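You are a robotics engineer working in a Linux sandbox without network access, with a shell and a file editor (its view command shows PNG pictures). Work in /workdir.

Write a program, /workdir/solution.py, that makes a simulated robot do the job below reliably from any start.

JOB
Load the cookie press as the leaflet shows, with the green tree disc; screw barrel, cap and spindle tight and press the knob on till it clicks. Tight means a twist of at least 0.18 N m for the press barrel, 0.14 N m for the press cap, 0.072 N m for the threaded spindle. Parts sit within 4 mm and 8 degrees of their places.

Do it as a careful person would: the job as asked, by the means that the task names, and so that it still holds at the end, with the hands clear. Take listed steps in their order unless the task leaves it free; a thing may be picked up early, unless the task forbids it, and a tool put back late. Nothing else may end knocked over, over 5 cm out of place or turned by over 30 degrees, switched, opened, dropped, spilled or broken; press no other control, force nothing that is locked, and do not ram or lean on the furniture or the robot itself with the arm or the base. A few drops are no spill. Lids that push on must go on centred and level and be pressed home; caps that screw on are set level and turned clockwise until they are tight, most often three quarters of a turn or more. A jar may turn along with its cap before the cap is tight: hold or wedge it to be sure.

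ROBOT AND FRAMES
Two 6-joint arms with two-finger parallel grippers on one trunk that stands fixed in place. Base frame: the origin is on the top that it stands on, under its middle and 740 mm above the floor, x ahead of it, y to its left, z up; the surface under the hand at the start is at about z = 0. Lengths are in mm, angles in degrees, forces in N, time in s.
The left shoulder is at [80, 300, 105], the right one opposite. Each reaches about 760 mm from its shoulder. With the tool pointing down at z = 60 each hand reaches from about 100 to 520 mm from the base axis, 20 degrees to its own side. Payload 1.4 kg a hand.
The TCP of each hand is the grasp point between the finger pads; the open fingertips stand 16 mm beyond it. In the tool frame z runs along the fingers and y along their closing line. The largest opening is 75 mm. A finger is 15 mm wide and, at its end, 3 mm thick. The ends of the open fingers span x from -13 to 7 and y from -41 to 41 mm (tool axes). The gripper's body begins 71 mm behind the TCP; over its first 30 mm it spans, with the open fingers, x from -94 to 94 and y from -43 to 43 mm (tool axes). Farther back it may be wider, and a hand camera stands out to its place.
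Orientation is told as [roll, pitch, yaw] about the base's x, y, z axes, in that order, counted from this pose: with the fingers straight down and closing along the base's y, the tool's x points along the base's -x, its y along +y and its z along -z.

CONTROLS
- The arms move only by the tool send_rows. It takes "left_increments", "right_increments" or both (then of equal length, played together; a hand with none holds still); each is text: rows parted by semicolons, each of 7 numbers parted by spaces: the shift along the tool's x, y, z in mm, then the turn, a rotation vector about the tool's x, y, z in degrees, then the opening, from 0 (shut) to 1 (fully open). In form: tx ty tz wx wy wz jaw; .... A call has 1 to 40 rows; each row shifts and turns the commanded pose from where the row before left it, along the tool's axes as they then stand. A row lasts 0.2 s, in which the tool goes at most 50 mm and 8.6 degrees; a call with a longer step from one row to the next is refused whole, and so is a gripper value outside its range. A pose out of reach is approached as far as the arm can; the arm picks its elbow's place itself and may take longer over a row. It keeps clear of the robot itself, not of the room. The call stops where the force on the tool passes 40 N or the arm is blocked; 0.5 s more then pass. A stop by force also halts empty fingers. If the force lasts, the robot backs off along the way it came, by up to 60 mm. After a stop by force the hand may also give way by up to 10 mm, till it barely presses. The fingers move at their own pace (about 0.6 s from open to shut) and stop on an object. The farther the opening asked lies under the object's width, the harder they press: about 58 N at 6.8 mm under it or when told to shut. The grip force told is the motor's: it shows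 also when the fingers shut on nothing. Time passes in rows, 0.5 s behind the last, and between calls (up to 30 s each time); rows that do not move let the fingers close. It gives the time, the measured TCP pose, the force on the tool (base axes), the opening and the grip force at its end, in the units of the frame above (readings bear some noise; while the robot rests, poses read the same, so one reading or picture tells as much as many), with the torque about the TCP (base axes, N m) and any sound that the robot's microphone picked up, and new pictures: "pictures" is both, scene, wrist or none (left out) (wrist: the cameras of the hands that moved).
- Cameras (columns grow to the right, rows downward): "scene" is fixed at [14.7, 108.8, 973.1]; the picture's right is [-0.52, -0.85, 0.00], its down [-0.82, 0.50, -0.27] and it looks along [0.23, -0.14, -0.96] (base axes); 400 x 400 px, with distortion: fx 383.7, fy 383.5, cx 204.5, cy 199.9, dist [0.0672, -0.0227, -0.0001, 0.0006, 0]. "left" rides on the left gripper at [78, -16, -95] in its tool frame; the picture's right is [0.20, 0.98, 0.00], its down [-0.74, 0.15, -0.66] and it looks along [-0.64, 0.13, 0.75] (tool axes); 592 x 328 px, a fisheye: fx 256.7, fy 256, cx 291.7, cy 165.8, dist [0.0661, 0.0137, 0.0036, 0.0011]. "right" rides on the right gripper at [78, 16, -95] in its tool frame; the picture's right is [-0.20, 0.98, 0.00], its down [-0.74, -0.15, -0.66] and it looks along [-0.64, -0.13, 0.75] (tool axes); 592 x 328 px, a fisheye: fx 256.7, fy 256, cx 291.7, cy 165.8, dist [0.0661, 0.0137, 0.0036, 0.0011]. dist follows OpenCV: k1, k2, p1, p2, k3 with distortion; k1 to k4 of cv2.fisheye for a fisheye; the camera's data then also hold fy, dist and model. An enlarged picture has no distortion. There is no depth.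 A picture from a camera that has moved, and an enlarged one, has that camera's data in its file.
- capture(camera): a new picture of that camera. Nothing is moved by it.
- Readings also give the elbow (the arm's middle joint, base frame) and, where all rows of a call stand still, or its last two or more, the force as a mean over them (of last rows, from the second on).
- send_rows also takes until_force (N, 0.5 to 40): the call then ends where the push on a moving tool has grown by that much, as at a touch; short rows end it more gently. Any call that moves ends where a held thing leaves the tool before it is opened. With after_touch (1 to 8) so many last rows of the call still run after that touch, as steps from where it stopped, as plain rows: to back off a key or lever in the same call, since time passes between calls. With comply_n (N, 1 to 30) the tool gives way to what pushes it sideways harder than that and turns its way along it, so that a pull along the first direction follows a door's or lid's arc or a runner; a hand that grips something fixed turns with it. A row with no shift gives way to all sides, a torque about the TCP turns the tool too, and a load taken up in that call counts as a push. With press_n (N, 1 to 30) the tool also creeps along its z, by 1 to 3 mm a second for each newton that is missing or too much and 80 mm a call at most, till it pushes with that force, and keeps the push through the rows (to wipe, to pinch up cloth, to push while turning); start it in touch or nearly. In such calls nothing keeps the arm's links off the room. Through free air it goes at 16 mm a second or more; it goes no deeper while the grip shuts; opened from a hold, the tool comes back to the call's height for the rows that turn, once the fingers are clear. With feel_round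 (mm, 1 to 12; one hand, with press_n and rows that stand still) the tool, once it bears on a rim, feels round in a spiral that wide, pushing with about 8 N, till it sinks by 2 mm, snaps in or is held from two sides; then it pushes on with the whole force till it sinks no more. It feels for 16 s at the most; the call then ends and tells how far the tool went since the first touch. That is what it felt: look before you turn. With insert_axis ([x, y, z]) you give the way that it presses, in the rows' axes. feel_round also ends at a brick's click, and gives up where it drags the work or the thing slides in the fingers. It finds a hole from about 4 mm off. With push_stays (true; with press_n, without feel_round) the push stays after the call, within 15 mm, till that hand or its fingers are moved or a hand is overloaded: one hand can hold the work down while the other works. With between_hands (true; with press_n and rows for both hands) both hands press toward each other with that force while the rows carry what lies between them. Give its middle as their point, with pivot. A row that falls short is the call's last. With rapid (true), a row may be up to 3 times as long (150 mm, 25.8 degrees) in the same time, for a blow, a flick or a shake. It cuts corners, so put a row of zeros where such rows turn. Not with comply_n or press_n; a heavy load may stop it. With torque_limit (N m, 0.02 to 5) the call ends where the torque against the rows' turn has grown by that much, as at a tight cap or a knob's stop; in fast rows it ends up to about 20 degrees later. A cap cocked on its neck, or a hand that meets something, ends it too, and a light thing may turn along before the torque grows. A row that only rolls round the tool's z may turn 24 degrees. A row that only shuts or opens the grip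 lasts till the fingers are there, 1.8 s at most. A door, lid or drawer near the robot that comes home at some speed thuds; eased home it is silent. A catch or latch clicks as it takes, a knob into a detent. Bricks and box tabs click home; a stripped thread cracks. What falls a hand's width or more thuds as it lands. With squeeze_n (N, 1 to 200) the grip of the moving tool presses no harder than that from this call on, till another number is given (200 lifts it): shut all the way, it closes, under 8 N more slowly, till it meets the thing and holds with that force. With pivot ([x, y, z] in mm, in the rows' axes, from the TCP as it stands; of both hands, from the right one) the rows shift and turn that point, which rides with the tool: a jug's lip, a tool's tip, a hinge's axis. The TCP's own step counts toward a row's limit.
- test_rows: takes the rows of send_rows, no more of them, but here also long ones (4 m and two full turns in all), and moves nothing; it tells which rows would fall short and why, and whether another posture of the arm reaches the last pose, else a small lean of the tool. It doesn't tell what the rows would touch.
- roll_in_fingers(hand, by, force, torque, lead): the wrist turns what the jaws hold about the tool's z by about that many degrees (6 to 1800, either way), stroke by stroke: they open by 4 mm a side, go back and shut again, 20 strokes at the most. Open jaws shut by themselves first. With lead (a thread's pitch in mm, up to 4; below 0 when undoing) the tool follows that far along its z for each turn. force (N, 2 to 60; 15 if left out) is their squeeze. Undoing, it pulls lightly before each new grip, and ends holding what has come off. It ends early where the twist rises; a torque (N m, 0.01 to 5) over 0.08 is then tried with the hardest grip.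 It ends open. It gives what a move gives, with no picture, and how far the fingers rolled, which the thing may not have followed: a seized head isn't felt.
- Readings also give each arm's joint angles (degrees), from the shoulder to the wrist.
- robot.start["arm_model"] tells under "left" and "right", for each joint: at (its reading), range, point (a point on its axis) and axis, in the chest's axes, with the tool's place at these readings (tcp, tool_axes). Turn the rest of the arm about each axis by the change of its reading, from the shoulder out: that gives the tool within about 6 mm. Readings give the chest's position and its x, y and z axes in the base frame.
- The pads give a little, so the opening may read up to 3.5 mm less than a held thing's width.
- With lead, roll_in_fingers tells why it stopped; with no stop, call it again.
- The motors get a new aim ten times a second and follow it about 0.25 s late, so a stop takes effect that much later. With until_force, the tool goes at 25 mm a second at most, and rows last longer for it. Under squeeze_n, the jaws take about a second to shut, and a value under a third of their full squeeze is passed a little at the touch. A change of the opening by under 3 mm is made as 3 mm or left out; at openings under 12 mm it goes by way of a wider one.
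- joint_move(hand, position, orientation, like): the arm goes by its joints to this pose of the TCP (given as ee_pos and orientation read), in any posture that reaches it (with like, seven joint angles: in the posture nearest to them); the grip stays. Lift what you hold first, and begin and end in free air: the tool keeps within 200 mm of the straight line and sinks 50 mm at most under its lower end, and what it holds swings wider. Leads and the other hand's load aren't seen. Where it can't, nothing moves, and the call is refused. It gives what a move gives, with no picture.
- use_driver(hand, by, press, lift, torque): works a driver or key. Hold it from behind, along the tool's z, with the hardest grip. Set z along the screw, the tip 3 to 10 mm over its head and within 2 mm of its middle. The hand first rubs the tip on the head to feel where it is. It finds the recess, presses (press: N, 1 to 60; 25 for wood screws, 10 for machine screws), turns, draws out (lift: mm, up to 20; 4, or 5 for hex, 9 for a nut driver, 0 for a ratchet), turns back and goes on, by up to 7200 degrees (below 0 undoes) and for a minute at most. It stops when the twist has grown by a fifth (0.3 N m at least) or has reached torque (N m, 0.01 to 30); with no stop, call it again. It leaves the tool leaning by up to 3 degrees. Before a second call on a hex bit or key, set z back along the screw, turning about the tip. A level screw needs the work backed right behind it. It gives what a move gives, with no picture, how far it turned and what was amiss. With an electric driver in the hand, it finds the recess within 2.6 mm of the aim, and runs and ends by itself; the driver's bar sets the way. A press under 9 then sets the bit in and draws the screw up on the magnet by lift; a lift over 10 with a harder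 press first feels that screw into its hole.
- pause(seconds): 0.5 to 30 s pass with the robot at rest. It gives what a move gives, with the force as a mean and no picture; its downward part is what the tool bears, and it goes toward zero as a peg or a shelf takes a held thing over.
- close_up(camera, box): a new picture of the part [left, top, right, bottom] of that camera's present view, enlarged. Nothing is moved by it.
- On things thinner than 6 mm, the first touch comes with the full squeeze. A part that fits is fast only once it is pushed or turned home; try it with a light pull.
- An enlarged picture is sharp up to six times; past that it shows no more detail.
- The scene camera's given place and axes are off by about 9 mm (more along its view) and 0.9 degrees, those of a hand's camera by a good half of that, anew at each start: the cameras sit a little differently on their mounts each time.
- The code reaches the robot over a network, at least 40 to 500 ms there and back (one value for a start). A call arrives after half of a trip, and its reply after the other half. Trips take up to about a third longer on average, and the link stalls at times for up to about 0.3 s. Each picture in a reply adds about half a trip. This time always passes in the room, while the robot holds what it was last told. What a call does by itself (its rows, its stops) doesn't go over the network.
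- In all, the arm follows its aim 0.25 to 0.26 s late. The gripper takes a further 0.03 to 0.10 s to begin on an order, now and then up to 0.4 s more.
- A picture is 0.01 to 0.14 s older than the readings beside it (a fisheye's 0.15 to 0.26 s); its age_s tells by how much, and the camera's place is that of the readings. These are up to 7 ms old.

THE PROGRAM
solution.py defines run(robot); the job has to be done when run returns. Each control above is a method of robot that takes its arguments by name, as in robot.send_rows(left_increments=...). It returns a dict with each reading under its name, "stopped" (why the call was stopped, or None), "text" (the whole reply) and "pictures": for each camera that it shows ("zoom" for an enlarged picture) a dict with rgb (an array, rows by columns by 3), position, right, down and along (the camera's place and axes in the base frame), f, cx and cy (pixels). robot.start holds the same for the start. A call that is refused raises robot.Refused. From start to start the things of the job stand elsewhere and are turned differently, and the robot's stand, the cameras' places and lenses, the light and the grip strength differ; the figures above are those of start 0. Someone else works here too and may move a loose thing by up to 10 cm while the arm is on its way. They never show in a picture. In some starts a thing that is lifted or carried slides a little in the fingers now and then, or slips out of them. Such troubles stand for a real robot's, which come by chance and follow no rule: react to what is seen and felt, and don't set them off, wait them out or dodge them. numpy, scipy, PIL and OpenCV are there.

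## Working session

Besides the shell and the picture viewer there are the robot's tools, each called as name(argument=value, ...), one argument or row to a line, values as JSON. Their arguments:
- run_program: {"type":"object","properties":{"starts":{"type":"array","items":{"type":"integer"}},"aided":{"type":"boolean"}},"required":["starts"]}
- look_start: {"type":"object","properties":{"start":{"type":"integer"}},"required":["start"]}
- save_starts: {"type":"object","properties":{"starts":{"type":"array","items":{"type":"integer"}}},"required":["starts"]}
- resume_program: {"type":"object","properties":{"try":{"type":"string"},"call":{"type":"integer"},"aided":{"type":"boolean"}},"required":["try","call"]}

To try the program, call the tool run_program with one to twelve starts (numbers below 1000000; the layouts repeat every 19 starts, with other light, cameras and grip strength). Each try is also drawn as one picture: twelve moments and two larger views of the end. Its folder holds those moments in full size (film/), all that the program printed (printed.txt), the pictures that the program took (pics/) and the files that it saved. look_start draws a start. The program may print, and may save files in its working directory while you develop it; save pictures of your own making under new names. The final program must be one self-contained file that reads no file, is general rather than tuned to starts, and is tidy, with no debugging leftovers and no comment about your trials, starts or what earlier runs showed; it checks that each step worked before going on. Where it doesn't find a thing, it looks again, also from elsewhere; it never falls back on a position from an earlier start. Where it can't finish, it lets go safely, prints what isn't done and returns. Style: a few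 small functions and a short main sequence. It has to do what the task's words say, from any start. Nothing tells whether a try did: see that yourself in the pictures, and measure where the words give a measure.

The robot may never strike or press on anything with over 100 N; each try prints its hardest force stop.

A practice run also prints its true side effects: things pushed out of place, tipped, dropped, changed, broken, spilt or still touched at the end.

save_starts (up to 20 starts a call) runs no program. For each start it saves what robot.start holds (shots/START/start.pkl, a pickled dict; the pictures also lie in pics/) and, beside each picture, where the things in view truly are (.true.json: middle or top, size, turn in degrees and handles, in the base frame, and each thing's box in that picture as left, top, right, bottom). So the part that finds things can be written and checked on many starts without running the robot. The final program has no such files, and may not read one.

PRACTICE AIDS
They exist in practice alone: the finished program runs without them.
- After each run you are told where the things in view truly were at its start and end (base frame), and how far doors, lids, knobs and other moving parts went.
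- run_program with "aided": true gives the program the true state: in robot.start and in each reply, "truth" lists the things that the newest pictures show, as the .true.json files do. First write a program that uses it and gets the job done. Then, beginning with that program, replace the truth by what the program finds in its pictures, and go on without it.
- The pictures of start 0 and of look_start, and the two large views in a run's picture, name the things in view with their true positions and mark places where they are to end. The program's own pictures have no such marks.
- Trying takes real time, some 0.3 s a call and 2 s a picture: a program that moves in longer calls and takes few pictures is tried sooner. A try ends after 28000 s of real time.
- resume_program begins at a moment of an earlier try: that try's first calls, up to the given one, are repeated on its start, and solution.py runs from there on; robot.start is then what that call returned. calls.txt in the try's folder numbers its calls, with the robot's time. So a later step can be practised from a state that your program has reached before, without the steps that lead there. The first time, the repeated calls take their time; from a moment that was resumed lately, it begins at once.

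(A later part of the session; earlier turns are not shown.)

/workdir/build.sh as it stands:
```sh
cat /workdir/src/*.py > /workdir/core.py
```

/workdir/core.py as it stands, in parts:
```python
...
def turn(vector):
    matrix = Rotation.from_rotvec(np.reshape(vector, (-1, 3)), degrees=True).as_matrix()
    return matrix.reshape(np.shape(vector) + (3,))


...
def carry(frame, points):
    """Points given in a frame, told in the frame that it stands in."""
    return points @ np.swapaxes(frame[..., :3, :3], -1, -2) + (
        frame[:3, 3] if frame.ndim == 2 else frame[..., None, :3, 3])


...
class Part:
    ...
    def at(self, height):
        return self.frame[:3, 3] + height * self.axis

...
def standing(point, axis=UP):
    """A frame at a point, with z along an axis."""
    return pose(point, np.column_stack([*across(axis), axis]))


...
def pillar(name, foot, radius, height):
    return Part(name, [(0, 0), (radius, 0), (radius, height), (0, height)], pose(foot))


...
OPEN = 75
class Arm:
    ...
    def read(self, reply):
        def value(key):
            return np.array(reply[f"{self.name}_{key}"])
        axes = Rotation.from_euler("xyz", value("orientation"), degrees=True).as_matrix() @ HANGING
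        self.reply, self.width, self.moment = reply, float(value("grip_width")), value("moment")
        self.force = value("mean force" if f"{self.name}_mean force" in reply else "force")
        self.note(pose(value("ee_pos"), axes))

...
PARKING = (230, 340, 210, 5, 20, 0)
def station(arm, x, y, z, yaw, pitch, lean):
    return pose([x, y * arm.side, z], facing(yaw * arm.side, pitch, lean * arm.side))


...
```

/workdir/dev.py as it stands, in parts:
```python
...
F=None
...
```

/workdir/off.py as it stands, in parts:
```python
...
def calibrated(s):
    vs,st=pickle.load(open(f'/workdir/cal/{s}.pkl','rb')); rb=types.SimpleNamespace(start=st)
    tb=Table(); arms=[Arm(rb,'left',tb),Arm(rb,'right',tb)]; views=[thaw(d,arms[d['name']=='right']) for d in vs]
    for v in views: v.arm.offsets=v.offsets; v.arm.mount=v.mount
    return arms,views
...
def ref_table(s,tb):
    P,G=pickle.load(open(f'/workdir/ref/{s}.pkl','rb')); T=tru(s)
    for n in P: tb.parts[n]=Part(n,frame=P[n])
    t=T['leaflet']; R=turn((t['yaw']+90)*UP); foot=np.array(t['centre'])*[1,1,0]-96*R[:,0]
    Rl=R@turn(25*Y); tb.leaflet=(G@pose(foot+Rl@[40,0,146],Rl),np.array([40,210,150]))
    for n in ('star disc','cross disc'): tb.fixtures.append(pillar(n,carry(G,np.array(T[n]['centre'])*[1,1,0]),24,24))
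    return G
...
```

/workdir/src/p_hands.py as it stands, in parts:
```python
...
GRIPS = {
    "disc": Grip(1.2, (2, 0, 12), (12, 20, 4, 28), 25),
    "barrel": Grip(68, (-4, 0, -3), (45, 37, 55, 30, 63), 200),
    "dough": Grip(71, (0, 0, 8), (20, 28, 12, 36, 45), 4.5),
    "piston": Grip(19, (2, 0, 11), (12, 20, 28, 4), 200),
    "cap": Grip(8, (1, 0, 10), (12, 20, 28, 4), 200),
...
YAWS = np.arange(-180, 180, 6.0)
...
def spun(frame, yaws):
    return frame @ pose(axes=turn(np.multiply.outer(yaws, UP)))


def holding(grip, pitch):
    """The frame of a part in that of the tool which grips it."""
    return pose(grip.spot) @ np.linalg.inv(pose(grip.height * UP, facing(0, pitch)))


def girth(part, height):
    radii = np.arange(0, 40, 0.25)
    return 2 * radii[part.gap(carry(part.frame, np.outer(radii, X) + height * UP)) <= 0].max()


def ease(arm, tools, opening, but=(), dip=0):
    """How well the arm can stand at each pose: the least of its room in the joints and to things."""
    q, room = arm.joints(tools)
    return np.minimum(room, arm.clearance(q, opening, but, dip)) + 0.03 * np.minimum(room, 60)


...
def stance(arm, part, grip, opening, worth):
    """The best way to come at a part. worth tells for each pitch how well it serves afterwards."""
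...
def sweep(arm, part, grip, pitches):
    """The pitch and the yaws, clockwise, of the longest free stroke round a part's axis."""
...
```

```bash
cd /workdir && sed -i 's/(45, 37, 55, 30, 63), 200/(45, 37, 55, -45, -37, -55, 65, -65, 28, -28), 200/' src/p_hands.py && sh build.sh && cat > t_plan.py <<'E'
from off import *
import sys
H=dict(disc=25,barrel=20,dough=52,piston=95,cap=115,spindle=132,knob=205); F=dict(disc=10,barrel=12,dough=12,piston=91,cap=106,spindle=110,knob=205)
for s in map(int,sys.argv[1:]):
    arms,_=calibrated(s); tb=arms[0].table; ref_table(s,tb); P=tb.parts; ring=P['ring']; tb.press=[ring]; out=[]
    for n in H:
        a=arms[n not in('disc','barrel','dough')]; a.tool=station(a,*PARKING); p=P[n]; g=GRIPS[n]; op=min(girth(p,g.height)+22,OPEN); seat=standing(ring.at(H[n]))
        worth={k:ease(a,spun(seat,YAWS)@np.linalg.inv(holding(g,k)),op,[p,*tb.press]).max() for k in g.pitches}
        sc,k,tool=stance(a,p,g,op,worth); out.append(f'{n} {k}:{sc+g.pitches.index(k):.0f}/{worth[k]:.0f}')
        p.frame=standing(ring.at(F[n])); tb.press.append(p)
        if n in('barrel','cap','spindle'):
            g2=g._replace(height=95) if n=='barrel' else g
            out.append('['+' '.join(f'{r[1]}:{r[3]:.0f}' for r in [sweep(b,p,g2,(12,20,28,36)) for b in arms])+']')
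    print(s,*out,flush=True)
E
export OMP_NUM_THREADS=1; python t_plan.py 0 1 2 3 4 5 6 7 8 9 > tmp/o1 & python t_plan.py 10 11 12 13 14 15 16 17 18 >tmp/o2; wait; cat tmp/o1 tmp/o2
```

```text
0 disc 12:16/16 barrel 55:-8/26 [12:150 12:150] dough 20:16/26 piston 12:16/25 cap 12:16/23 [12:138 12:150] spindle 25:16/16 [36:114 28:102] knob 28:-36/20
1 disc 12:13/13 barrel -65:8/8 [28:120 12:150] dough 28:16/26 piston 12:16/25 cap 12:16/23 [36:126 12:150] spindle 30:16/19 [36:78 28:102] knob 28:16/17
2 disc 12:16/19 barrel -45:7/26 [12:150 12:150] dough 20:16/26 piston 12:16/26 cap 12:16/24 [12:138 12:150] spindle 25:16/18 [36:114 28:114] knob 28:16/22
3 disc 12:14/14 barrel 65:16/22 [12:150 12:150] dough 45:-39/27 piston 12:16/24 cap 12:15/22 [20:144 12:150] spindle 25:16/17 [36:108 28:108] knob 28:16/21
4 disc 12:16/16 barrel 65:8/25 [12:150 12:150] dough 20:16/26 piston 28:16/26 cap 20:12/26 [12:132 12:150] spindle 25:16/16 [36:108 28:102] knob 28:16/20
5 disc 4:15/17 barrel -65:2/23 [12:150 12:150] dough 20:16/26 piston 12:16/26 cap 12:16/24 [12:150 12:150] spindle 25:16/19 [28:102 28:120] knob 28:16/24
6 disc 12:14/14 barrel 55:15/26 [12:150 12:150] dough 20:-93/26 piston 12:16/23 cap 12:15/21 [20:144 12:150] spindle 25:16/16 [36:108 28:102] knob 28:16/20
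7 disc 12:13/13 barrel -45:16/26 [12:144 12:150] dough 20:16/26 piston 12:16/25 cap 12:15/24 [20:132 12:150] spindle 25:16/16 [36:108 28:102] knob 28:16/19
8 disc 12:15/15 barrel -45:15/26 [12:150 12:150] dough 20:16/26 piston 12:16/26 cap 12:16/25 [12:150 12:150] spindle 25:16/19 [36:120 28:120] knob 22:14/15
9 disc 12:16/18 barrel -55:16/26 [12:150 12:150] dough 20:16/26 piston 12:16/21 cap 12:13/19 [12:150 12:150] spindle 30:16/21 [28:114 28:102] knob 28:16/19
10 disc 12:16/17 barrel -65:7/22 [20:144 12:150] dough 20:16/24 piston 12:16/26 cap 12:16/25 [20:120 12:150] spindle 25:16/17 [36:96 28:114] knob 16:4/7
11 disc 12:16/16 barrel 65:7/24 [12:150 12:150] dough 20:16/26 piston 12:16/26 cap 12:16/24 [12:150 12:150] spindle 25:16/19 [28:102 28:120] knob 22:15/15Traceback (most recent call last):
  File "/workdir/t_plan.py", line 5, in <module>
    arms,_=calibrated(s); tb=arms[0].table; ref_table(s,tb); P=tb.parts; ring=P['ring']; tb.press=[ring]; out=[]
                                            ~~~~~~~~~^^^^^^
  File "/workdir/off.py", line 22, in ref_table
    for n in ('star disc','cross disc'): tb.fixtures.append(pillar(n,carry(G,np.array(T[n]['centre'])*[1,1,0]),24,24))
                                                                                      ~^^^
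KeyError: 'star disc'
```

```bash
cd /workdir && python - <<'E'
s=open('/workdir/off.py').read()
s=s.replace("for n in ('star disc','cross disc'): tb.fixtures.append(pillar(n,carry(G,np.array(T[n]['centre'])*[1,1,0]),24,24))","for k in (-62,62): tb.fixtures.append(pillar('disc2',carry(G,(T['disc']['centre']+k*turn(T['disc']['yaw']*UP)@X)*[1,1,0]),24,24))")
open('/workdir/off.py','w').write(s)
E
export OMP_NUM_THREADS=1; python fake.py 2; grep -v '^ #' tmp/fake_start2/log.txt | tail -22 | cut -c1-150 | head -12
```

```text
sim 57.699999999999974 cpu 3.6663966178894043
  TRUTH ring [235. -29.  11.] -80.0 0 disc [  0. 189.  23.] yaw -90.0 tilt 0
  fit f023_07_disc 0.0 at [229.8 -36.6  14. ] moved [-0. -0. -0.] tilt 0.0 by 0.0
  TRUTH ring [235. -29.  11.] -80.0 0 disc [  0. 189.  23.] yaw -90.0 tilt 0
BARREL
  fit f026_08_barrel 0.0 at [402.  117.2  32.6] moved [ 0.  0. -0.] tilt 89.4 by 0.0
  fit f031_09_barrel 0.0 at [402.  117.2  92.6] moved [-0.  0. -0.] tilt 89.4 by 0.0
hold [-52.08   0.01  45.08] [ 0.71 -0.   -0.71]
ease 17.000265672567863 60.0
  fit f034_10_barrel 0.0 at [229.8 -36.6  34. ] moved [-0. -0.  0.] tilt 0.0 by 0.0
  fit f034_11_ring 0.0 at [229.8 -36.6   4. ] moved [-0. -0. -0.] tilt 0.0 by 0.0
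  fit f036_12_barrel 0.0 at [229.8 -36.6  34. ] moved [-0. -0.  0.] tilt 0.0 by 0.0
  fit f036_13_ring 0.0 at [229.8 -36.6   4. ] moved [-0. -0. -0.] tilt 0.0 by 0.0
```

```bash
cd /workdir && ls && cat solution.py && wc -l src/*.py
```

```text
__pycache__
ba.py
build.sh
cal
core.py
dev.py
errfit.py
errfit2.py
fake.py
kin.py
mont.py
off.py
pics
ref
runs
shots
solution.py
src
start0
t_abs.py
t_base.py
t_cal.py
t_calib.py
t_design.py
t_hand.py
t_plan.py
t_prof.py
t_ref.py
t_rz.py
t_stiff.py
t_tips.py
tmp
vis.py
import sys; sys.path.insert(0,'/workdir')
from off import *
def run(robot):
    robot,arms,tb=setup(robot); L,R=arms; P=tb.parts; ring=P['ring']; tb.press=[ring]
    def peek(*n): robot.capture(camera='scene'); rel(robot,*n)
    for a in arms:
        a.move(a.line(lifted(a.aim,20))); a.travel(station(a,*PARKING))
    seat=lambda h:(lambda:standing(ring.at(h)))
    def best(a,h):
        e=ease(a,spun(seat(h)(),YAWS)@np.linalg.inv(a.hold),a.width+10,tb.press); log('ease',e.max(),YAWS[e.argmax()]); return YAWS[e.argmax()]
    log('DISC'); d=P['disc']; take(L,d,seat(25)()); log('hold',L.hold[:3,3],L.hold[:3,2])
    bring(L,seat(22),best(L,25),[ring],10); peek('disc')
    L.move(L.line(lifted(L.aim,-7),4)); L.settle(d.at(0)); log('disc',d.at(0)-ring.at(0)); peek('disc')
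    release(L); d.frame=seat(10)(); core.fit([d],[L.zoom(outline([ring]))],1,2,others=[ring]); peek('disc'); tb.press.append(d)
    log('BARREL'); b=P['barrel']; take(L,b,seat(20)(),60); log('hold',L.hold[:3,3],L.hold[:3,2])
    bring(L,seat(22),best(L,20),[ring],8); peek('barrel')
    for k in range(8):
        L.move(L.line(lifted(L.aim,-2),4),rest=2); log('foot',b.at(0)-ring.at(0),L.force,L.goal-L.q)
    peek('barrel'); L.zoom(outline([ring]))
    pickle.dump({n:p.frame for n,p in P.items()},open('state.pkl','wb'))
  121 src/a_geom.py
  146 src/a_parts.py
   76 src/b_cam.py
   94 src/c_calib.py
  151 src/d_arm.py
   68 src/e_fit.py
   24 src/m_survey.py
  139 src/p_hands.py
  819 total
```

```bash
cd /workdir && cat src/a_geom.py src/a_parts.py src/b_cam.py
```

```text
"""Loads a cookie press with two arms, as its leaflet shows.

The hand cameras first calibrate the arms and survey the table. Every part is round, so its
place is found by fitting its turned outline to the edges in a picture. Lengths are in mm,
angles in degrees, poses are 4 x 4 matrices in the base frame.
"""
import itertools
from collections import namedtuple
from functools import cached_property

import cv2
import numpy as np
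from scipy import ndimage
from scipy.spatial.transform import Rotation

X, Y, UP = np.eye(3)
HANGING = np.diag([-1.0, 1.0, -1.0])    # the tool's axes with the fingers straight down


class Trouble(Exception):
    """A step did not work."""


# ---------------------------------------------------------------- geometry

def norm(v):
    return np.linalg.norm(v, axis=-1)


def unit(v):
    return v / (norm(v)[..., None] + 1e-12)


def turn(vector):
    matrix = Rotation.from_rotvec(np.reshape(vector, (-1, 3)), degrees=True).as_matrix()
    return matrix.reshape(np.shape(vector) + (3,))


def turn_of(matrix):
    return Rotation.from_matrix(matrix.reshape(-1, 3, 3)).as_rotvec(degrees=True).reshape(matrix.shape[:-1])


def angle(a, b):
    return np.degrees(np.arctan2(norm(np.cross(a, b)), np.sum(a * b, -1)))


def pose(point=(0, 0, 0), axes=np.eye(3)):
    point = np.asarray(point, float)
    out = np.zeros(np.broadcast_shapes(point.shape[:-1], axes.shape[:-2]) + (4, 4))
    out[..., :3, :3], out[..., :3, 3], out[..., 3, 3] = axes, point, 1
    return out


def carry(frame, points):
    """Points given in a frame, told in the frame that it stands in."""
    return points @ np.swapaxes(frame[..., :3, :3], -1, -2) + (
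        frame[:3, 3] if frame.ndim == 2 else frame[..., None, :3, 3])


def swing(point, vector):
    """The motion that turns by a rotation vector about a point."""
    axes = turn(vector)
    return pose(point - axes @ point, axes)


def across(axis):
    """Two directions square to an axis and to each other."""
    u = unit(np.cross(Y if abs(axis[1]) < 0.9 else UP, axis))
    return u, np.cross(axis, u)


def facing(yaw, pitch=0.0, lean=0.0):
    """Tool axes: the fingers point down, then out by pitch and aside by lean, toward yaw."""
    outer = np.multiply.outer
    return turn(outer(yaw, UP)) @ turn(outer(lean, X)) @ turn(outer(pitch, -Y)) @ HANGING


class Linkage:
    """An arm's kinematics, for many postures at once."""
    JOINTS = [0, 1, 3, 4, 5, 6]

    def __init__(self, model, chest):
        self.home, self.limits, points, axes = (
            np.array(model[key])[self.JOINTS] for key in ("at", "range", "point", "axis"))
        self.points, self.axes = points + chest, unit(axes)
        self.tool = pose(np.add(model["tcp"], chest), turn(turn_of(np.array(model["tool_axes"]).T)))

    def forward(self, q):
        """The tool's pose, and a point on each joint's axis with its direction."""
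        frame, points, axes = np.eye(4), [], []
        for j in range(6):
            frame = frame @ swing(self.points[j], (q[..., j, None] - self.home[j]) * self.axes[j])
            axes.append(frame[..., :3, :3] @ self.axes[j])
            points.append(frame[..., :3, :3] @ self.points[j] + frame[..., :3, 3])
        return frame @ self.tool, np.stack(points, -2), np.stack(axes, -2)

    def inverse(self, goal):
        """Joint angles for tool poses, and how many degrees they keep from the joints' ends."""
        q = np.zeros(goal.shape[:-2] + (6,)) + self.home
        wrist = goal[..., :3, :] @ np.linalg.solve(self.tool, np.append(self.points[5], 1))
        out = wrist - self.points[0]
        heading = np.degrees(np.arctan2(out[..., 1], out[..., 0]))
        q[..., 0] = heading * self.axes[0, 2]
        side = turn(heading[..., None] * UP) @ Y
        roll = np.arctan2(np.sum(goal[..., :3, 0] * side, -1), np.sum(goal[..., :3, 1] * side, -1))
        q[..., 5] = -np.degrees(roll) * self.axes[5, 2]
        for _ in range(25):
            tool, points, axes = self.forward(q)
            twist = turn_of(goal[..., :3, :3] @ np.swapaxes(tool[..., :3, :3], -1, -2))
            miss = np.concatenate([goal[..., :3, 3] - tool[..., :3, 3], 3 * twist], -1)
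            if norm(miss).max() < 0.01:
                break
            lever = np.radians(np.cross(axes, tool[..., None, :3, 3] - points))
            slope = np.concatenate([lever, 3 * axes], -1)
            step = np.linalg.solve(slope @ np.swapaxes(slope, -1, -2) + 0.02 * np.eye(6),
                                   slope @ miss[..., None])[..., 0]
            q = q + step * 20 / np.maximum(20, norm(step))[..., None]
        room = np.minimum(q - self.limits[:, 0], self.limits[:, 1] - q).min(-1)
        return q, np.where(norm(miss) < 0.5, room, -90.0)


# ---------------------------------------------------------------- parts

# Half sections as (radius, height) corners, counterclockwise.
SECTIONS = {
    "ring": [(20.4, 0), (27.6, 0), (27.6, 22), (25.3, 22), (24, 20.8), (24, 10), (18.7, 10)],
    "disc": [(0, 0), (23.4, 0), (23.4, 2.4), (0, 2.4)],
    "barrel": [(21.4, 0), (23.4, 0), (23.4, 105), (21.4, 105)],
    "dough": [(0, 0), (17.3, 0), (19.3, 2), (19.3, 77), (17.3, 79), (0, 79)],
    "piston": [(0, 0), (18.9, 0), (20.35, 1.5), (20.35, 13), (9.5, 13), (9.5, 23), (6.7, 23), (5.7, 22),
               (5.7, 8), (0, 8)],
    "cap": [(24, 0), (27.7, 0), (27.7, 14), (25.6, 16), (11, 17), (11, 26), (6.6, 26), (5.4, 24.9),
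            (5.4, 12), (24, 12)],
    "spindle": [(0, 0), (4.7, 0), (4.7, 82), (10.9, 82), (10.9, 96), (4, 96), (4, 107), (2.8, 108), (0, 108)],
    "knob": [(0, 0), (19, 0), (22, 3), (22, 15), (16, 21), (0, 21)],
}


class Part:
    """A turned body. Its frame stands at the middle of its foot, with z along its axis."""
    GRAIN, BORDER = 0.25, 4

    def __init__(self, name, section=None, frame=None):
        self.name, self.frame = name, frame
        self.section = np.array(SECTIONS[name] if section is None else section, float)
        self.radius, self.height = self.section.max(0)
        self.limit = np.array([self.radius, self.height + self.BORDER]) + self.BORDER
        solid = np.zeros((self.limit / self.GRAIN).astype(int)[::-1] + 2, np.uint8)
        cv2.fillPoly(solid, [np.rint((self.section + [0, self.BORDER]) / self.GRAIN).astype(np.int32)], 1)
        self.field = (ndimage.distance_transform_edt(1 - solid) - ndimage.distance_transform_edt(solid)) * self.GRAIN

    @property
    def axis(self):
        return self.frame[:3, 2]

    def at(self, height):
        return self.frame[:3, 3] + height * self.axis

    @property
    def middle(self):
        return self.at(self.height / 2)

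    def gap(self, points):
        """How far points lie outside of the body."""
        offset = points - self.frame[:3, 3]
        height = offset @ self.axis
        radius = np.sqrt(np.abs(np.einsum("...i,...i", offset, offset) - height ** 2))
        r, h = np.minimum(radius, self.limit[0]), np.clip(height + self.BORDER, 0, self.limit[1])
        near = self.field[(h / self.GRAIN + 0.5).astype(int), (r / self.GRAIN + 0.5).astype(int)]
        return near + np.hypot(radius - r, height + self.BORDER - h)

    def edges(self, eye, spacing):
        """Points on the creases and on the outline as seen from the eye, with the edges' directions."""
        eye = carry(np.linalg.inv(self.frame), eye)
        points, directions = [], []
        for (r, h), (r2, h2) in zip(self.section, np.roll(self.section, -1, 0)):
            around = np.linspace(0, 2 * np.pi, int(2 * np.pi * r / spacing), endpoint=False)
            out = np.c_[np.cos(around), np.sin(around), 0 * around]
            points.append(r * out + h * UP)
            directions.append(np.cross(UP, out))
            if h == h2 or r + r2 == 0:
                continue
            grazing = (r + (eye[2] - h) * (r2 - r) / (h2 - h)) / norm(eye[:2])
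            share = np.linspace(0, 1, int(abs(h2 - h) / spacing) + 2)[1:-1, None]
            for side in (-1, 1) if abs(grazing) < 1 else ():
                around = np.arctan2(eye[1], eye[0]) + side * np.arccos(grazing)
                out = np.array([np.cos(around), np.sin(around), 0])
                along = (r2 - r) * out + (h2 - h) * UP
                points.append(r * out + h * UP + share * along)
                directions.append(unit(along) + 0 * share)
        return carry(self.frame, np.concatenate(points)), np.concatenate(directions) @ self.frame[:3, :3].T

    def hides(self, points, eye):
        """Which points the body hides from the eye."""
        toward, walked = unit(eye - points), np.full(len(points), 0.5)
        hidden = np.zeros(len(points), bool)
        for _ in range(40):
            gap = self.gap(points + walked[:, None] * toward)
            hidden |= gap < -0.4
            walked = np.minimum(walked + np.maximum(0.6 * gap, 0.2 + 0.15 * walked.clip(0, 8)), norm(eye - points))
        return hidden


def standing(point, axis=UP):
    """A frame at a point, with z along an axis."""
    return pose(point, np.column_stack([*across(axis), axis]))


# ---------------------------------------------------------------- the hand

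# A finger's cuts: the tool's z, from x, to x, and the thickness.
FINGER = np.array([(15.5, 0, 7, 3), (0, -13, 7, 6), (-25, -33, 7, 13), (-45, -56, 6, 21), (-59, -84, 5, 26),
                   (-71, -86, 4, 26)])


def finger_corners(width):
    """The corners of both fingers' cuts at an opening, in the tool's frame."""
    return np.array([[[(x, side * (width / 2 + y), z) for x in (back, front) for y in (0, thick)]
                      for z, back, front, thick in FINGER] for side in (-1, 1)])


def hand_balls(width, side):
    """Balls that cover the hand, as x, y, z and radius in the tool's frame."""
    balls = []
    for z in (14, 9, 3, -4, -12, -22, -33, -45, -57, -66):
        back, front, thick = (np.interp(-z, -FINGER[:, 0], FINGER[:, k]) for k in (1, 2, 3))
        radius = thick / 2
        for x in np.linspace(back + radius, front - radius, int((front - back) / (thick + 4)) + 2):
            balls += [(x, sign * (width / 2 + radius), z, radius) for sign in (-1, 1)]
    balls += [(x, y, -87, 17) for x in (-79, -55, -31, -7) for y in (-36, -12, 12, 36)]
    balls += [(-44, 0, z, 36) for z in (-115, -145)]
    return np.array(balls + [(22, -5 * side, -122, 14), (54, -10 * side, -115, 14), (86, -16 * side, -106, 20)])


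# ---------------------------------------------------------------- the table

BOARD = 8       # the boards' thickness


def pillar(name, foot, radius, height):
    return Part(name, [(0, 0), (radius, 0), (radius, height), (0, height)], pose(foot))


class Table:
    """What stands where."""

    def __init__(self):
        self.parts, self.press, self.leaflet = {}, [], None      # press: the parts put together so far
        self.fixtures = [pillar("pole", (0, 0, 0), 25, 500), pillar("pole's foot", (0, 0, 0), 55, 25),
                         pillar("left base", (60, 300, 0), 65, 150), pillar("right base", (60, -300, 0), 65, 150)]

    def things(self, but=()):
        return [thing for thing in (*self.parts.values(), *self.fixtures) if thing not in but]

    def gap(self, points, but=()):
        """How far points keep from the things on the table."""
        gap = np.full(points.shape[:-1], 70.0)
        if self.leaflet is not None:
            frame, half = self.leaflet
            beyond = np.abs((points - frame[:3, 3]) @ frame[:3, :3]) - half
            gap = np.minimum(gap, norm(np.maximum(beyond, 0)) + np.minimum(beyond.max(-1), 0))
        for thing in self.things(but):
            near = norm(points - thing.middle) < np.hypot(thing.radius, thing.height / 2) + 70
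            gap[near] = np.minimum(gap[near], thing.gap(points[near]))
        return gap


# ---------------------------------------------------------------- cameras

def camera_pose(picture):
    return pose(picture["position"], turn(turn_of(np.array([picture[key] for key in ("right", "down", "along")]).T)))


class View:
    """A hand camera's picture with the posture that it was taken in."""

    def __init__(self, arm, picture):
        self.arm, self.q, self.width, self.rgb = arm, arm.q, arm.width, picture["rgb"]
        self.focus = np.array([picture["f"], picture.get("fy", picture["f"])])
        self.centre = np.array([picture["cx"], picture["cy"]])
        self.fisheye = picture["dist"] if picture.get("model") == "fisheye" else None
        self.grain = self.focus[0] / arm.lens["f"] / 2 if self.fisheye is None else 1.0
        self.place()

    def place(self):
        self.tool = self.arm.links.forward(self.q + self.arm.offsets)[0]
        self.frame = self.tool @ self.arm.mount
        self.eye = self.frame[:3, 3]

    def bend(self, off_axis):
        return np.polyval(np.append(self.fisheye[::-1], 1), off_axis ** 2)

    def project(self, points):
        local = (points - self.eye) @ self.frame[:3, :3]
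        side = norm(local[..., :2]) + 1e-9
        off_axis = np.arctan2(side, local[..., 2])
        if self.fisheye is None:
            radius = np.tan(np.minimum(off_axis, 1.5))
        else:
            radius = off_axis * self.bend(off_axis)
        return self.centre + self.focus * local[..., :2] * (radius / side)[..., None]

    def rays(self, pixels):
        """Directions of sight in the camera's own axes."""
        flat = (pixels - self.centre) / self.focus
        radius = norm(flat)[..., None]
        off_axis = np.arctan(radius)
        if self.fisheye is not None:
            for _ in range(12):
                off_axis = radius / self.bend(off_axis)
        return np.concatenate([unit(flat) * np.sin(off_axis), np.cos(off_axis)], -1)

    def inside(self, pixels, border=2):
        return np.all((pixels > border) & (pixels < np.array(self.rgb.shape[1::-1]) - 1 - border), -1)

    @cached_property
    def fingers(self):
        """The pixels that the fingers cover."""
        mask = np.zeros(self.rgb.shape[:2], np.uint8)
        for cuts in self.project(carry(self.tool, finger_corners(self.width + 1.5))):
            for lower, upper in zip(cuts, cuts[1:]):
                corners = np.concatenate([lower, upper]).clip(-9000, 9000)
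                cv2.fillConvexPoly(mask, cv2.convexHull(corners.astype(np.int32)), 1)
        return ndimage.distance_transform_edt(1 - mask) < 0.012 * self.focus[0] if mask.any() else mask > 0

    def clear(self, pixels):
        """Which pixels lie in the picture and beside the fingers."""
        inside = self.inside(pixels)
        columns, rows = np.moveaxis(np.where(inside[..., None], pixels + 0.5, 0).astype(int), -1, 0)
        return inside & ~self.fingers[rows, columns]

    @cached_property
    def tones(self):
        """Brightness and two hues, on scales that shade and colour cast only shift."""
        red, green, blue = np.moveaxis(np.log(self.rgb + np.float32(12)), -1, 0)
        return np.stack([(red + green + blue) / 3, 1.5 * (red - green), 1.2 * (green - blue)])

    def slopes(self, blur):
        """The tones' steps to the right and downward, at a blur in pixels."""
        smooth = [cv2.GaussianBlur(layer, (0, 0), blur) * np.float32(2.5 * blur / 8) for layer in self.tones]
        return [[cv2.Sobel(layer, -1, *way) for layer in smooth] for way in ((1, 0), (0, 1))]
```

```bash
cd /workdir && cat src/d_arm.py src/e_fit.py
```

```text
# ---------------------------------------------------------------- arms

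STIFFNESS = np.array([350, 350, 350, 8, 10, 10])            # of the joints, N m a radian
FRICTION = np.array([0.12, 0.23, 0.17, 0.4, 0.48, 0.52])    # how far a moving joint trails its motor
OPEN = 75


class Arm:
    """One arm. Its poses are true ones: the joint offsets are taken off on the way to the motors."""

    def __init__(self, robot, name, table):
        self.robot, self.name, self.table, self.side = robot, name, table, 1 if name == "left" else -1
        self.links = Linkage(robot.start["arm_model"][name], np.array(robot.start["chest position"]))
        self.offsets, self.lead, self.sag = np.zeros((3, 6))
        self.opening, self.load, self.hold = OPEN, None, None   # hold: the load's frame in the tool's
        self.read(robot.start)
        self.order, self.goal, self.lens = self.reading, self.q, robot.start["pictures"][name]
        self.mount = self.told_mount = np.linalg.inv(self.reading) @ camera_pose(self.lens)

    def read(self, reply):
        def value(key):
            return np.array(reply[f"{self.name}_{key}"])
        axes = Rotation.from_euler("xyz", value("orientation"), degrees=True).as_matrix() @ HANGING
        self.reply, self.width, self.moment = reply, float(value("grip_width")), value("moment")
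        self.force = value("mean force" if f"{self.name}_mean force" in reply else "force")
        self.note(pose(value("ee_pos"), axes))

    def note(self, reading):
        self.reading, self.q = reading, self.links.inverse(reading)[0]
        self.tool = self.links.forward(self.q + self.offsets)[0]
        if self.load:
            self.load.frame = self.tool @ self.hold

    @property
    def aim(self):
        """Where the tool is meant to be."""
        return self.links.forward(self.goal + self.offsets)[0]

    def joints(self, goals):
        """The motor angles for true poses, and their room to the joints' ends."""
        q, room = self.links.inverse(goals)
        q = q - self.offsets
        ends = np.minimum(q - self.links.limits[:, 0], self.links.limits[:, 1] - q).min(-1)
        return q, np.where(room > -90, ends, room)

    def send(self, postures, **options):
        """Sends motor angles as rows. False if the arm was stopped or fell short on the way."""
        orders = self.links.forward(np.clip(postures, *(self.links.limits + [1, -1]).T))[0]
        for first in range(0, len(orders), 40):
            rows = []
            for order in orders[first:first + 40]:
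                step, self.order = np.linalg.inv(self.order) @ order, order
                row = (*step[:3, 3], *turn_of(step[:3, :3]), self.opening / OPEN)
                rows.append(" ".join(f"{value:.3f}" for value in row))
            self.read(self.robot.send_rows(**{f"{self.name}_increments": ";".join(rows)}, **options))
            if self.reply["stopped"] or "out of reach" in self.reply["text"]:
                self.order, self.goal, self.lead, self.sag = self.reading, self.q, np.zeros(6), np.zeros(6)
                return False
        return True

    def move(self, postures=(), rest=0, push=0.0, **options):
        """Follows postures, leading each joint by what friction and a downward push take from it."""
        postures = list(postures) or [self.goal]
        postures = np.array(postures + postures[-1:] * rest)
        tool, points, axes = self.links.forward(postures + self.offsets)
        torques = np.cross(axes, tool[:, None, :3, 3] - points) @ -UP * np.reshape(push, (-1, 1)) / 1000
        orders = postures + self.sag + np.degrees(torques / STIFFNESS)
        for order, posture in zip(orders, postures):
            self.lead = np.where(np.abs(posture - self.goal) > 0.03, FRICTION * np.sign(posture - self.goal), self.lead)
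            order += self.lead
            self.goal = posture
        return self.send(orders, **options)

    def settle(self, point=None, tolerance=0.7, tries=5):
        """Corrects the joints till a point that rides with the tool is where it is meant to be."""
        point = self.tool[:3, 3] if point is None else point
        rider = carry(np.linalg.inv(self.tool), point)
        for _ in range(tries):
            miss = self.goal - self.q
            if norm(carry(self.aim, rider) - carry(self.tool, rider)) < tolerance and np.abs(miss).max() < 0.5:
                return
            off = np.abs(miss) > [0.07, 0.07, 0.07, 0.12, 0.15, 0.25]
            self.lead, self.sag = np.where(off, FRICTION * np.sign(miss), self.lead), self.sag + 0.6 * miss * off
            self.move()

    def paced(self, path, pace):
        """Postures along path(0..1), no farther apart than pace mm and 6 degrees."""
        tools = self.links.forward(path(np.linspace(0, 1, 13)[:, None]))[0]
        steps = np.linalg.inv(tools[:-1]) @ tools[1:]
        rows = 12 * max(norm(steps[:, :3, 3]).max() / pace, norm(turn_of(steps[:, :3, :3])).max() / 6)
        return path(np.linspace(0, 1, int(rows) + 2)[1:, None])

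    def line(self, goal, pace=12):
        """Postures to a pose, straight in space."""
        start = self.aim
        shift, twist = goal[:3, 3] - start[:3, 3], turn_of(goal[:3, :3] @ start[:3, :3].T)
        return self.paced(
            lambda t: self.joints(pose(start[:3, 3] + t * shift, turn(t * twist) @ start[:3, :3]))[0], pace)

    def clearance(self, q, width, but=(), dip=0):
        """How far the hand, its load and the forearm keep from everything. The tips may dip lower."""
        tool, joints, _ = self.links.forward(q + self.offsets)
        balls = hand_balls(width, self.side)
        if self.load:
            along = np.linspace(0, self.load.height, 6)[:, None, None] * UP
            rim = turn(np.arange(0, 360, 45)[:, None] * UP) @ X * self.load.radius
            balls = np.r_[balls, np.pad(carry(self.hold, (along + rim).reshape(-1, 3)), ((0, 0), (0, 1)))]
        middles = carry(tool, balls[:, :3])
        floor = middles[..., 2] - BOARD + dip * (balls[:, 2] > -15)
        hand = np.minimum(self.table.gap(middles, [self.load, *but]), floor) - balls[:, 3]
        forearm = np.concatenate([joints[..., 2:, :], (joints[..., 2:5, :] + joints[..., 3:, :]) / 2], -2)
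        return np.minimum(hand.min(-1), self.table.gap(forearm, [self.load]).min(-1) - 45)

    def route(self, goal, margin=18):
        """Postures that lead to a pose round everything on the table."""
        ends = np.array([self.goal, self.joints(goal)[0]])
        share = np.linspace(0, 1, 14)[:, None]
        need = np.minimum(margin, self.clearance(ends, self.width)[:, None] - 2 + 30 * share.T)
        spread = np.linspace(0, 1, 1500)[:, None] * [25, 25, 25, 30, 25, 25]
        vias = ends.mean(0) + spread * np.random.default_rng(0).normal(size=spread.shape)
        vias = vias[np.all((vias > self.links.limits[:, 0] + 3) & (vias < self.links.limits[:, 1] - 3), -1)]
        for batch in np.array_split(vias, [1, *range(10, len(vias), 40)]):
            legs = ends[:, None] + share * (batch[:, None, None] - ends[:, None])
            free = np.all(self.clearance(legs, self.width) > need, axis=(1, 2))
            if free.any():
                stops = [ends[0], batch[free.argmax()], ends[1]]
                return np.concatenate([self.paced(lambda t: a + t * (b - a), 30) for a, b in zip(stops, stops[1:])])
        raise Trouble(f"the {self.name} arm finds no free way")

    def travel(self, goal, **options):
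        self.sag = np.zeros(6)
        if not self.move(self.route(goal), rest=2, **options):
            raise Trouble(f"the {self.name} arm was stopped on its way")

    def jaws(self, opening, **options):
        self.opening = min(opening, OPEN)
        self.move(rest=2, **options)

    def zoom(self, points, margin=12):
        """An enlarged picture of the part of the view that holds these points."""
        pixels = View(self, self.lens).project(points)
        middle, half = (pixels.max(0) + pixels.min(0)) / 2, np.ptp(pixels, axis=0).max() / 2 + margin
        size = np.array(self.lens["rgb"].shape[1::-1])
        half = min(max(half, 45), size.min() / 2)
        middle = np.clip(middle, half, size - half)
        box = [int(v) for v in (*(middle - half), *(middle + half))]
        picture = self.robot.close_up(camera=self.name, box=box)["pictures"]["zoom"]
        self.note(camera_pose(picture) @ np.linalg.inv(self.told_mount))
        return View(self, picture)


# ---------------------------------------------------------------- fitting parts to pictures

def evidence(part, view, others, reach):
    """For each edge point that the view shows: how the picture changes across it, within reach mm.

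    Returns the edge strengths by offset, the points, and the directions of the offsets.
    """
    points, directions = part.edges(view.eye, 2.0)
    pixels = view.project(points)
    seen = view.clear(pixels)
    for body in {part, *others}:
        if seen.any():
            seen[seen] = ~body.hides(points[seen], view.eye)
    points, directions, pixels = points[seen], directions[seen], pixels[seen]
    normals = unit(np.cross(directions, view.eye - points))
    along = view.project(points + directions) - pixels
    square = unit(along) @ [[0, 1], [-1, 0]]
    scale = np.sum((view.project(points + normals) - pixels) * square, -1)
    offsets = np.linspace(-reach, reach, BINS)
    spots = pixels[:, None] + (square * scale[:, None])[:, None] * offsets[:, None]
    if not len(points):
        return np.zeros((0, BINS)), points, normals
    blur = max(np.median(np.abs(scale)) * reach / 16, 0.6 * view.grain)
    gx, gy = (np.stack([ndimage.map_coordinates(layer, spots.T[::-1], order=1).T for layer in slopes], -1)
              for slopes in view.slopes(blur))
    crossing = norm(gx * square[:, None, :1] + gy * square[:, None, 1:])
    running = norm(gy * square[:, None, :1] - gx * square[:, None, 1:])
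    strength = np.maximum(crossing - 1.5 * running, 0) * view.clear(spots)
    return np.sqrt(strength / (strength + 0.15)), points, normals


BINS = 81


def fit(parts, views, shift, tilt, pivot=None, others=(), rounds=(1, 0.5, 0.25, 0.12)):
    """Moves parts, as one body, to where their edges best meet those in the views.

    They may lie off by about shift along and tilt about the pivot's axes. Returns how well the edges meet.
    """
    pivot = pose(parts[0].middle) if pivot is None else pivot
    spread, random = np.r_[shift * np.ones(3), tilt * np.ones(3)] + 1e-3, np.random.default_rng(0)
    size = max(norm(part.middle - pivot[:3, 3]) + max(part.height / 2, part.radius) for part in parts)
    gone = np.zeros(6)
    for share in rounds:
        scatter = spread * share
        reach = max(2.5 * scatter[:3].max() + np.radians(scatter[3:].max()) * size, 1.5)
        found = [evidence(part, view, [*parts, *others], reach) for part in parts for view in views]
        strength, points, normals = map(np.concatenate, zip(*found))
        if len(strength) < 20:
            return 0.0
        table = np.pad(strength - np.percentile(strength, 30, axis=1, keepdims=True), ((0, 0), (1, 1)))
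        levers = np.radians(np.cross(points - pivot[:3, 3], normals))
        slopes = np.c_[normals @ pivot[:3, :3], levers @ pivot[:3, :3]] * (BINS - 1) / 2 / reach
        step, cover = np.zeros(6), np.diag(scatter ** 2)
        for _ in range(8):
            steps = random.multivariate_normal(step, cover, 400, method="eigh")
            bins = np.clip(steps @ slopes.T + (BINS + 2) / 2, 0, BINS + 1).astype(int)
            merit = table[np.arange(len(table)), bins].mean(1)
            best = steps[np.argsort(merit - 0.002 * np.sum(((gone + steps) / spread) ** 2, -1))[-30:]]
            step, cover = best.mean(0), np.cov(best.T) + 0.05 * cover
        gone += step
        motion = pivot @ pose(step[:3], turn(step[3:])) @ np.linalg.inv(pivot)
        pivot = motion @ pivot
        for part in parts:
            part.frame = motion @ part.frame
    return float(np.median(merit))
```

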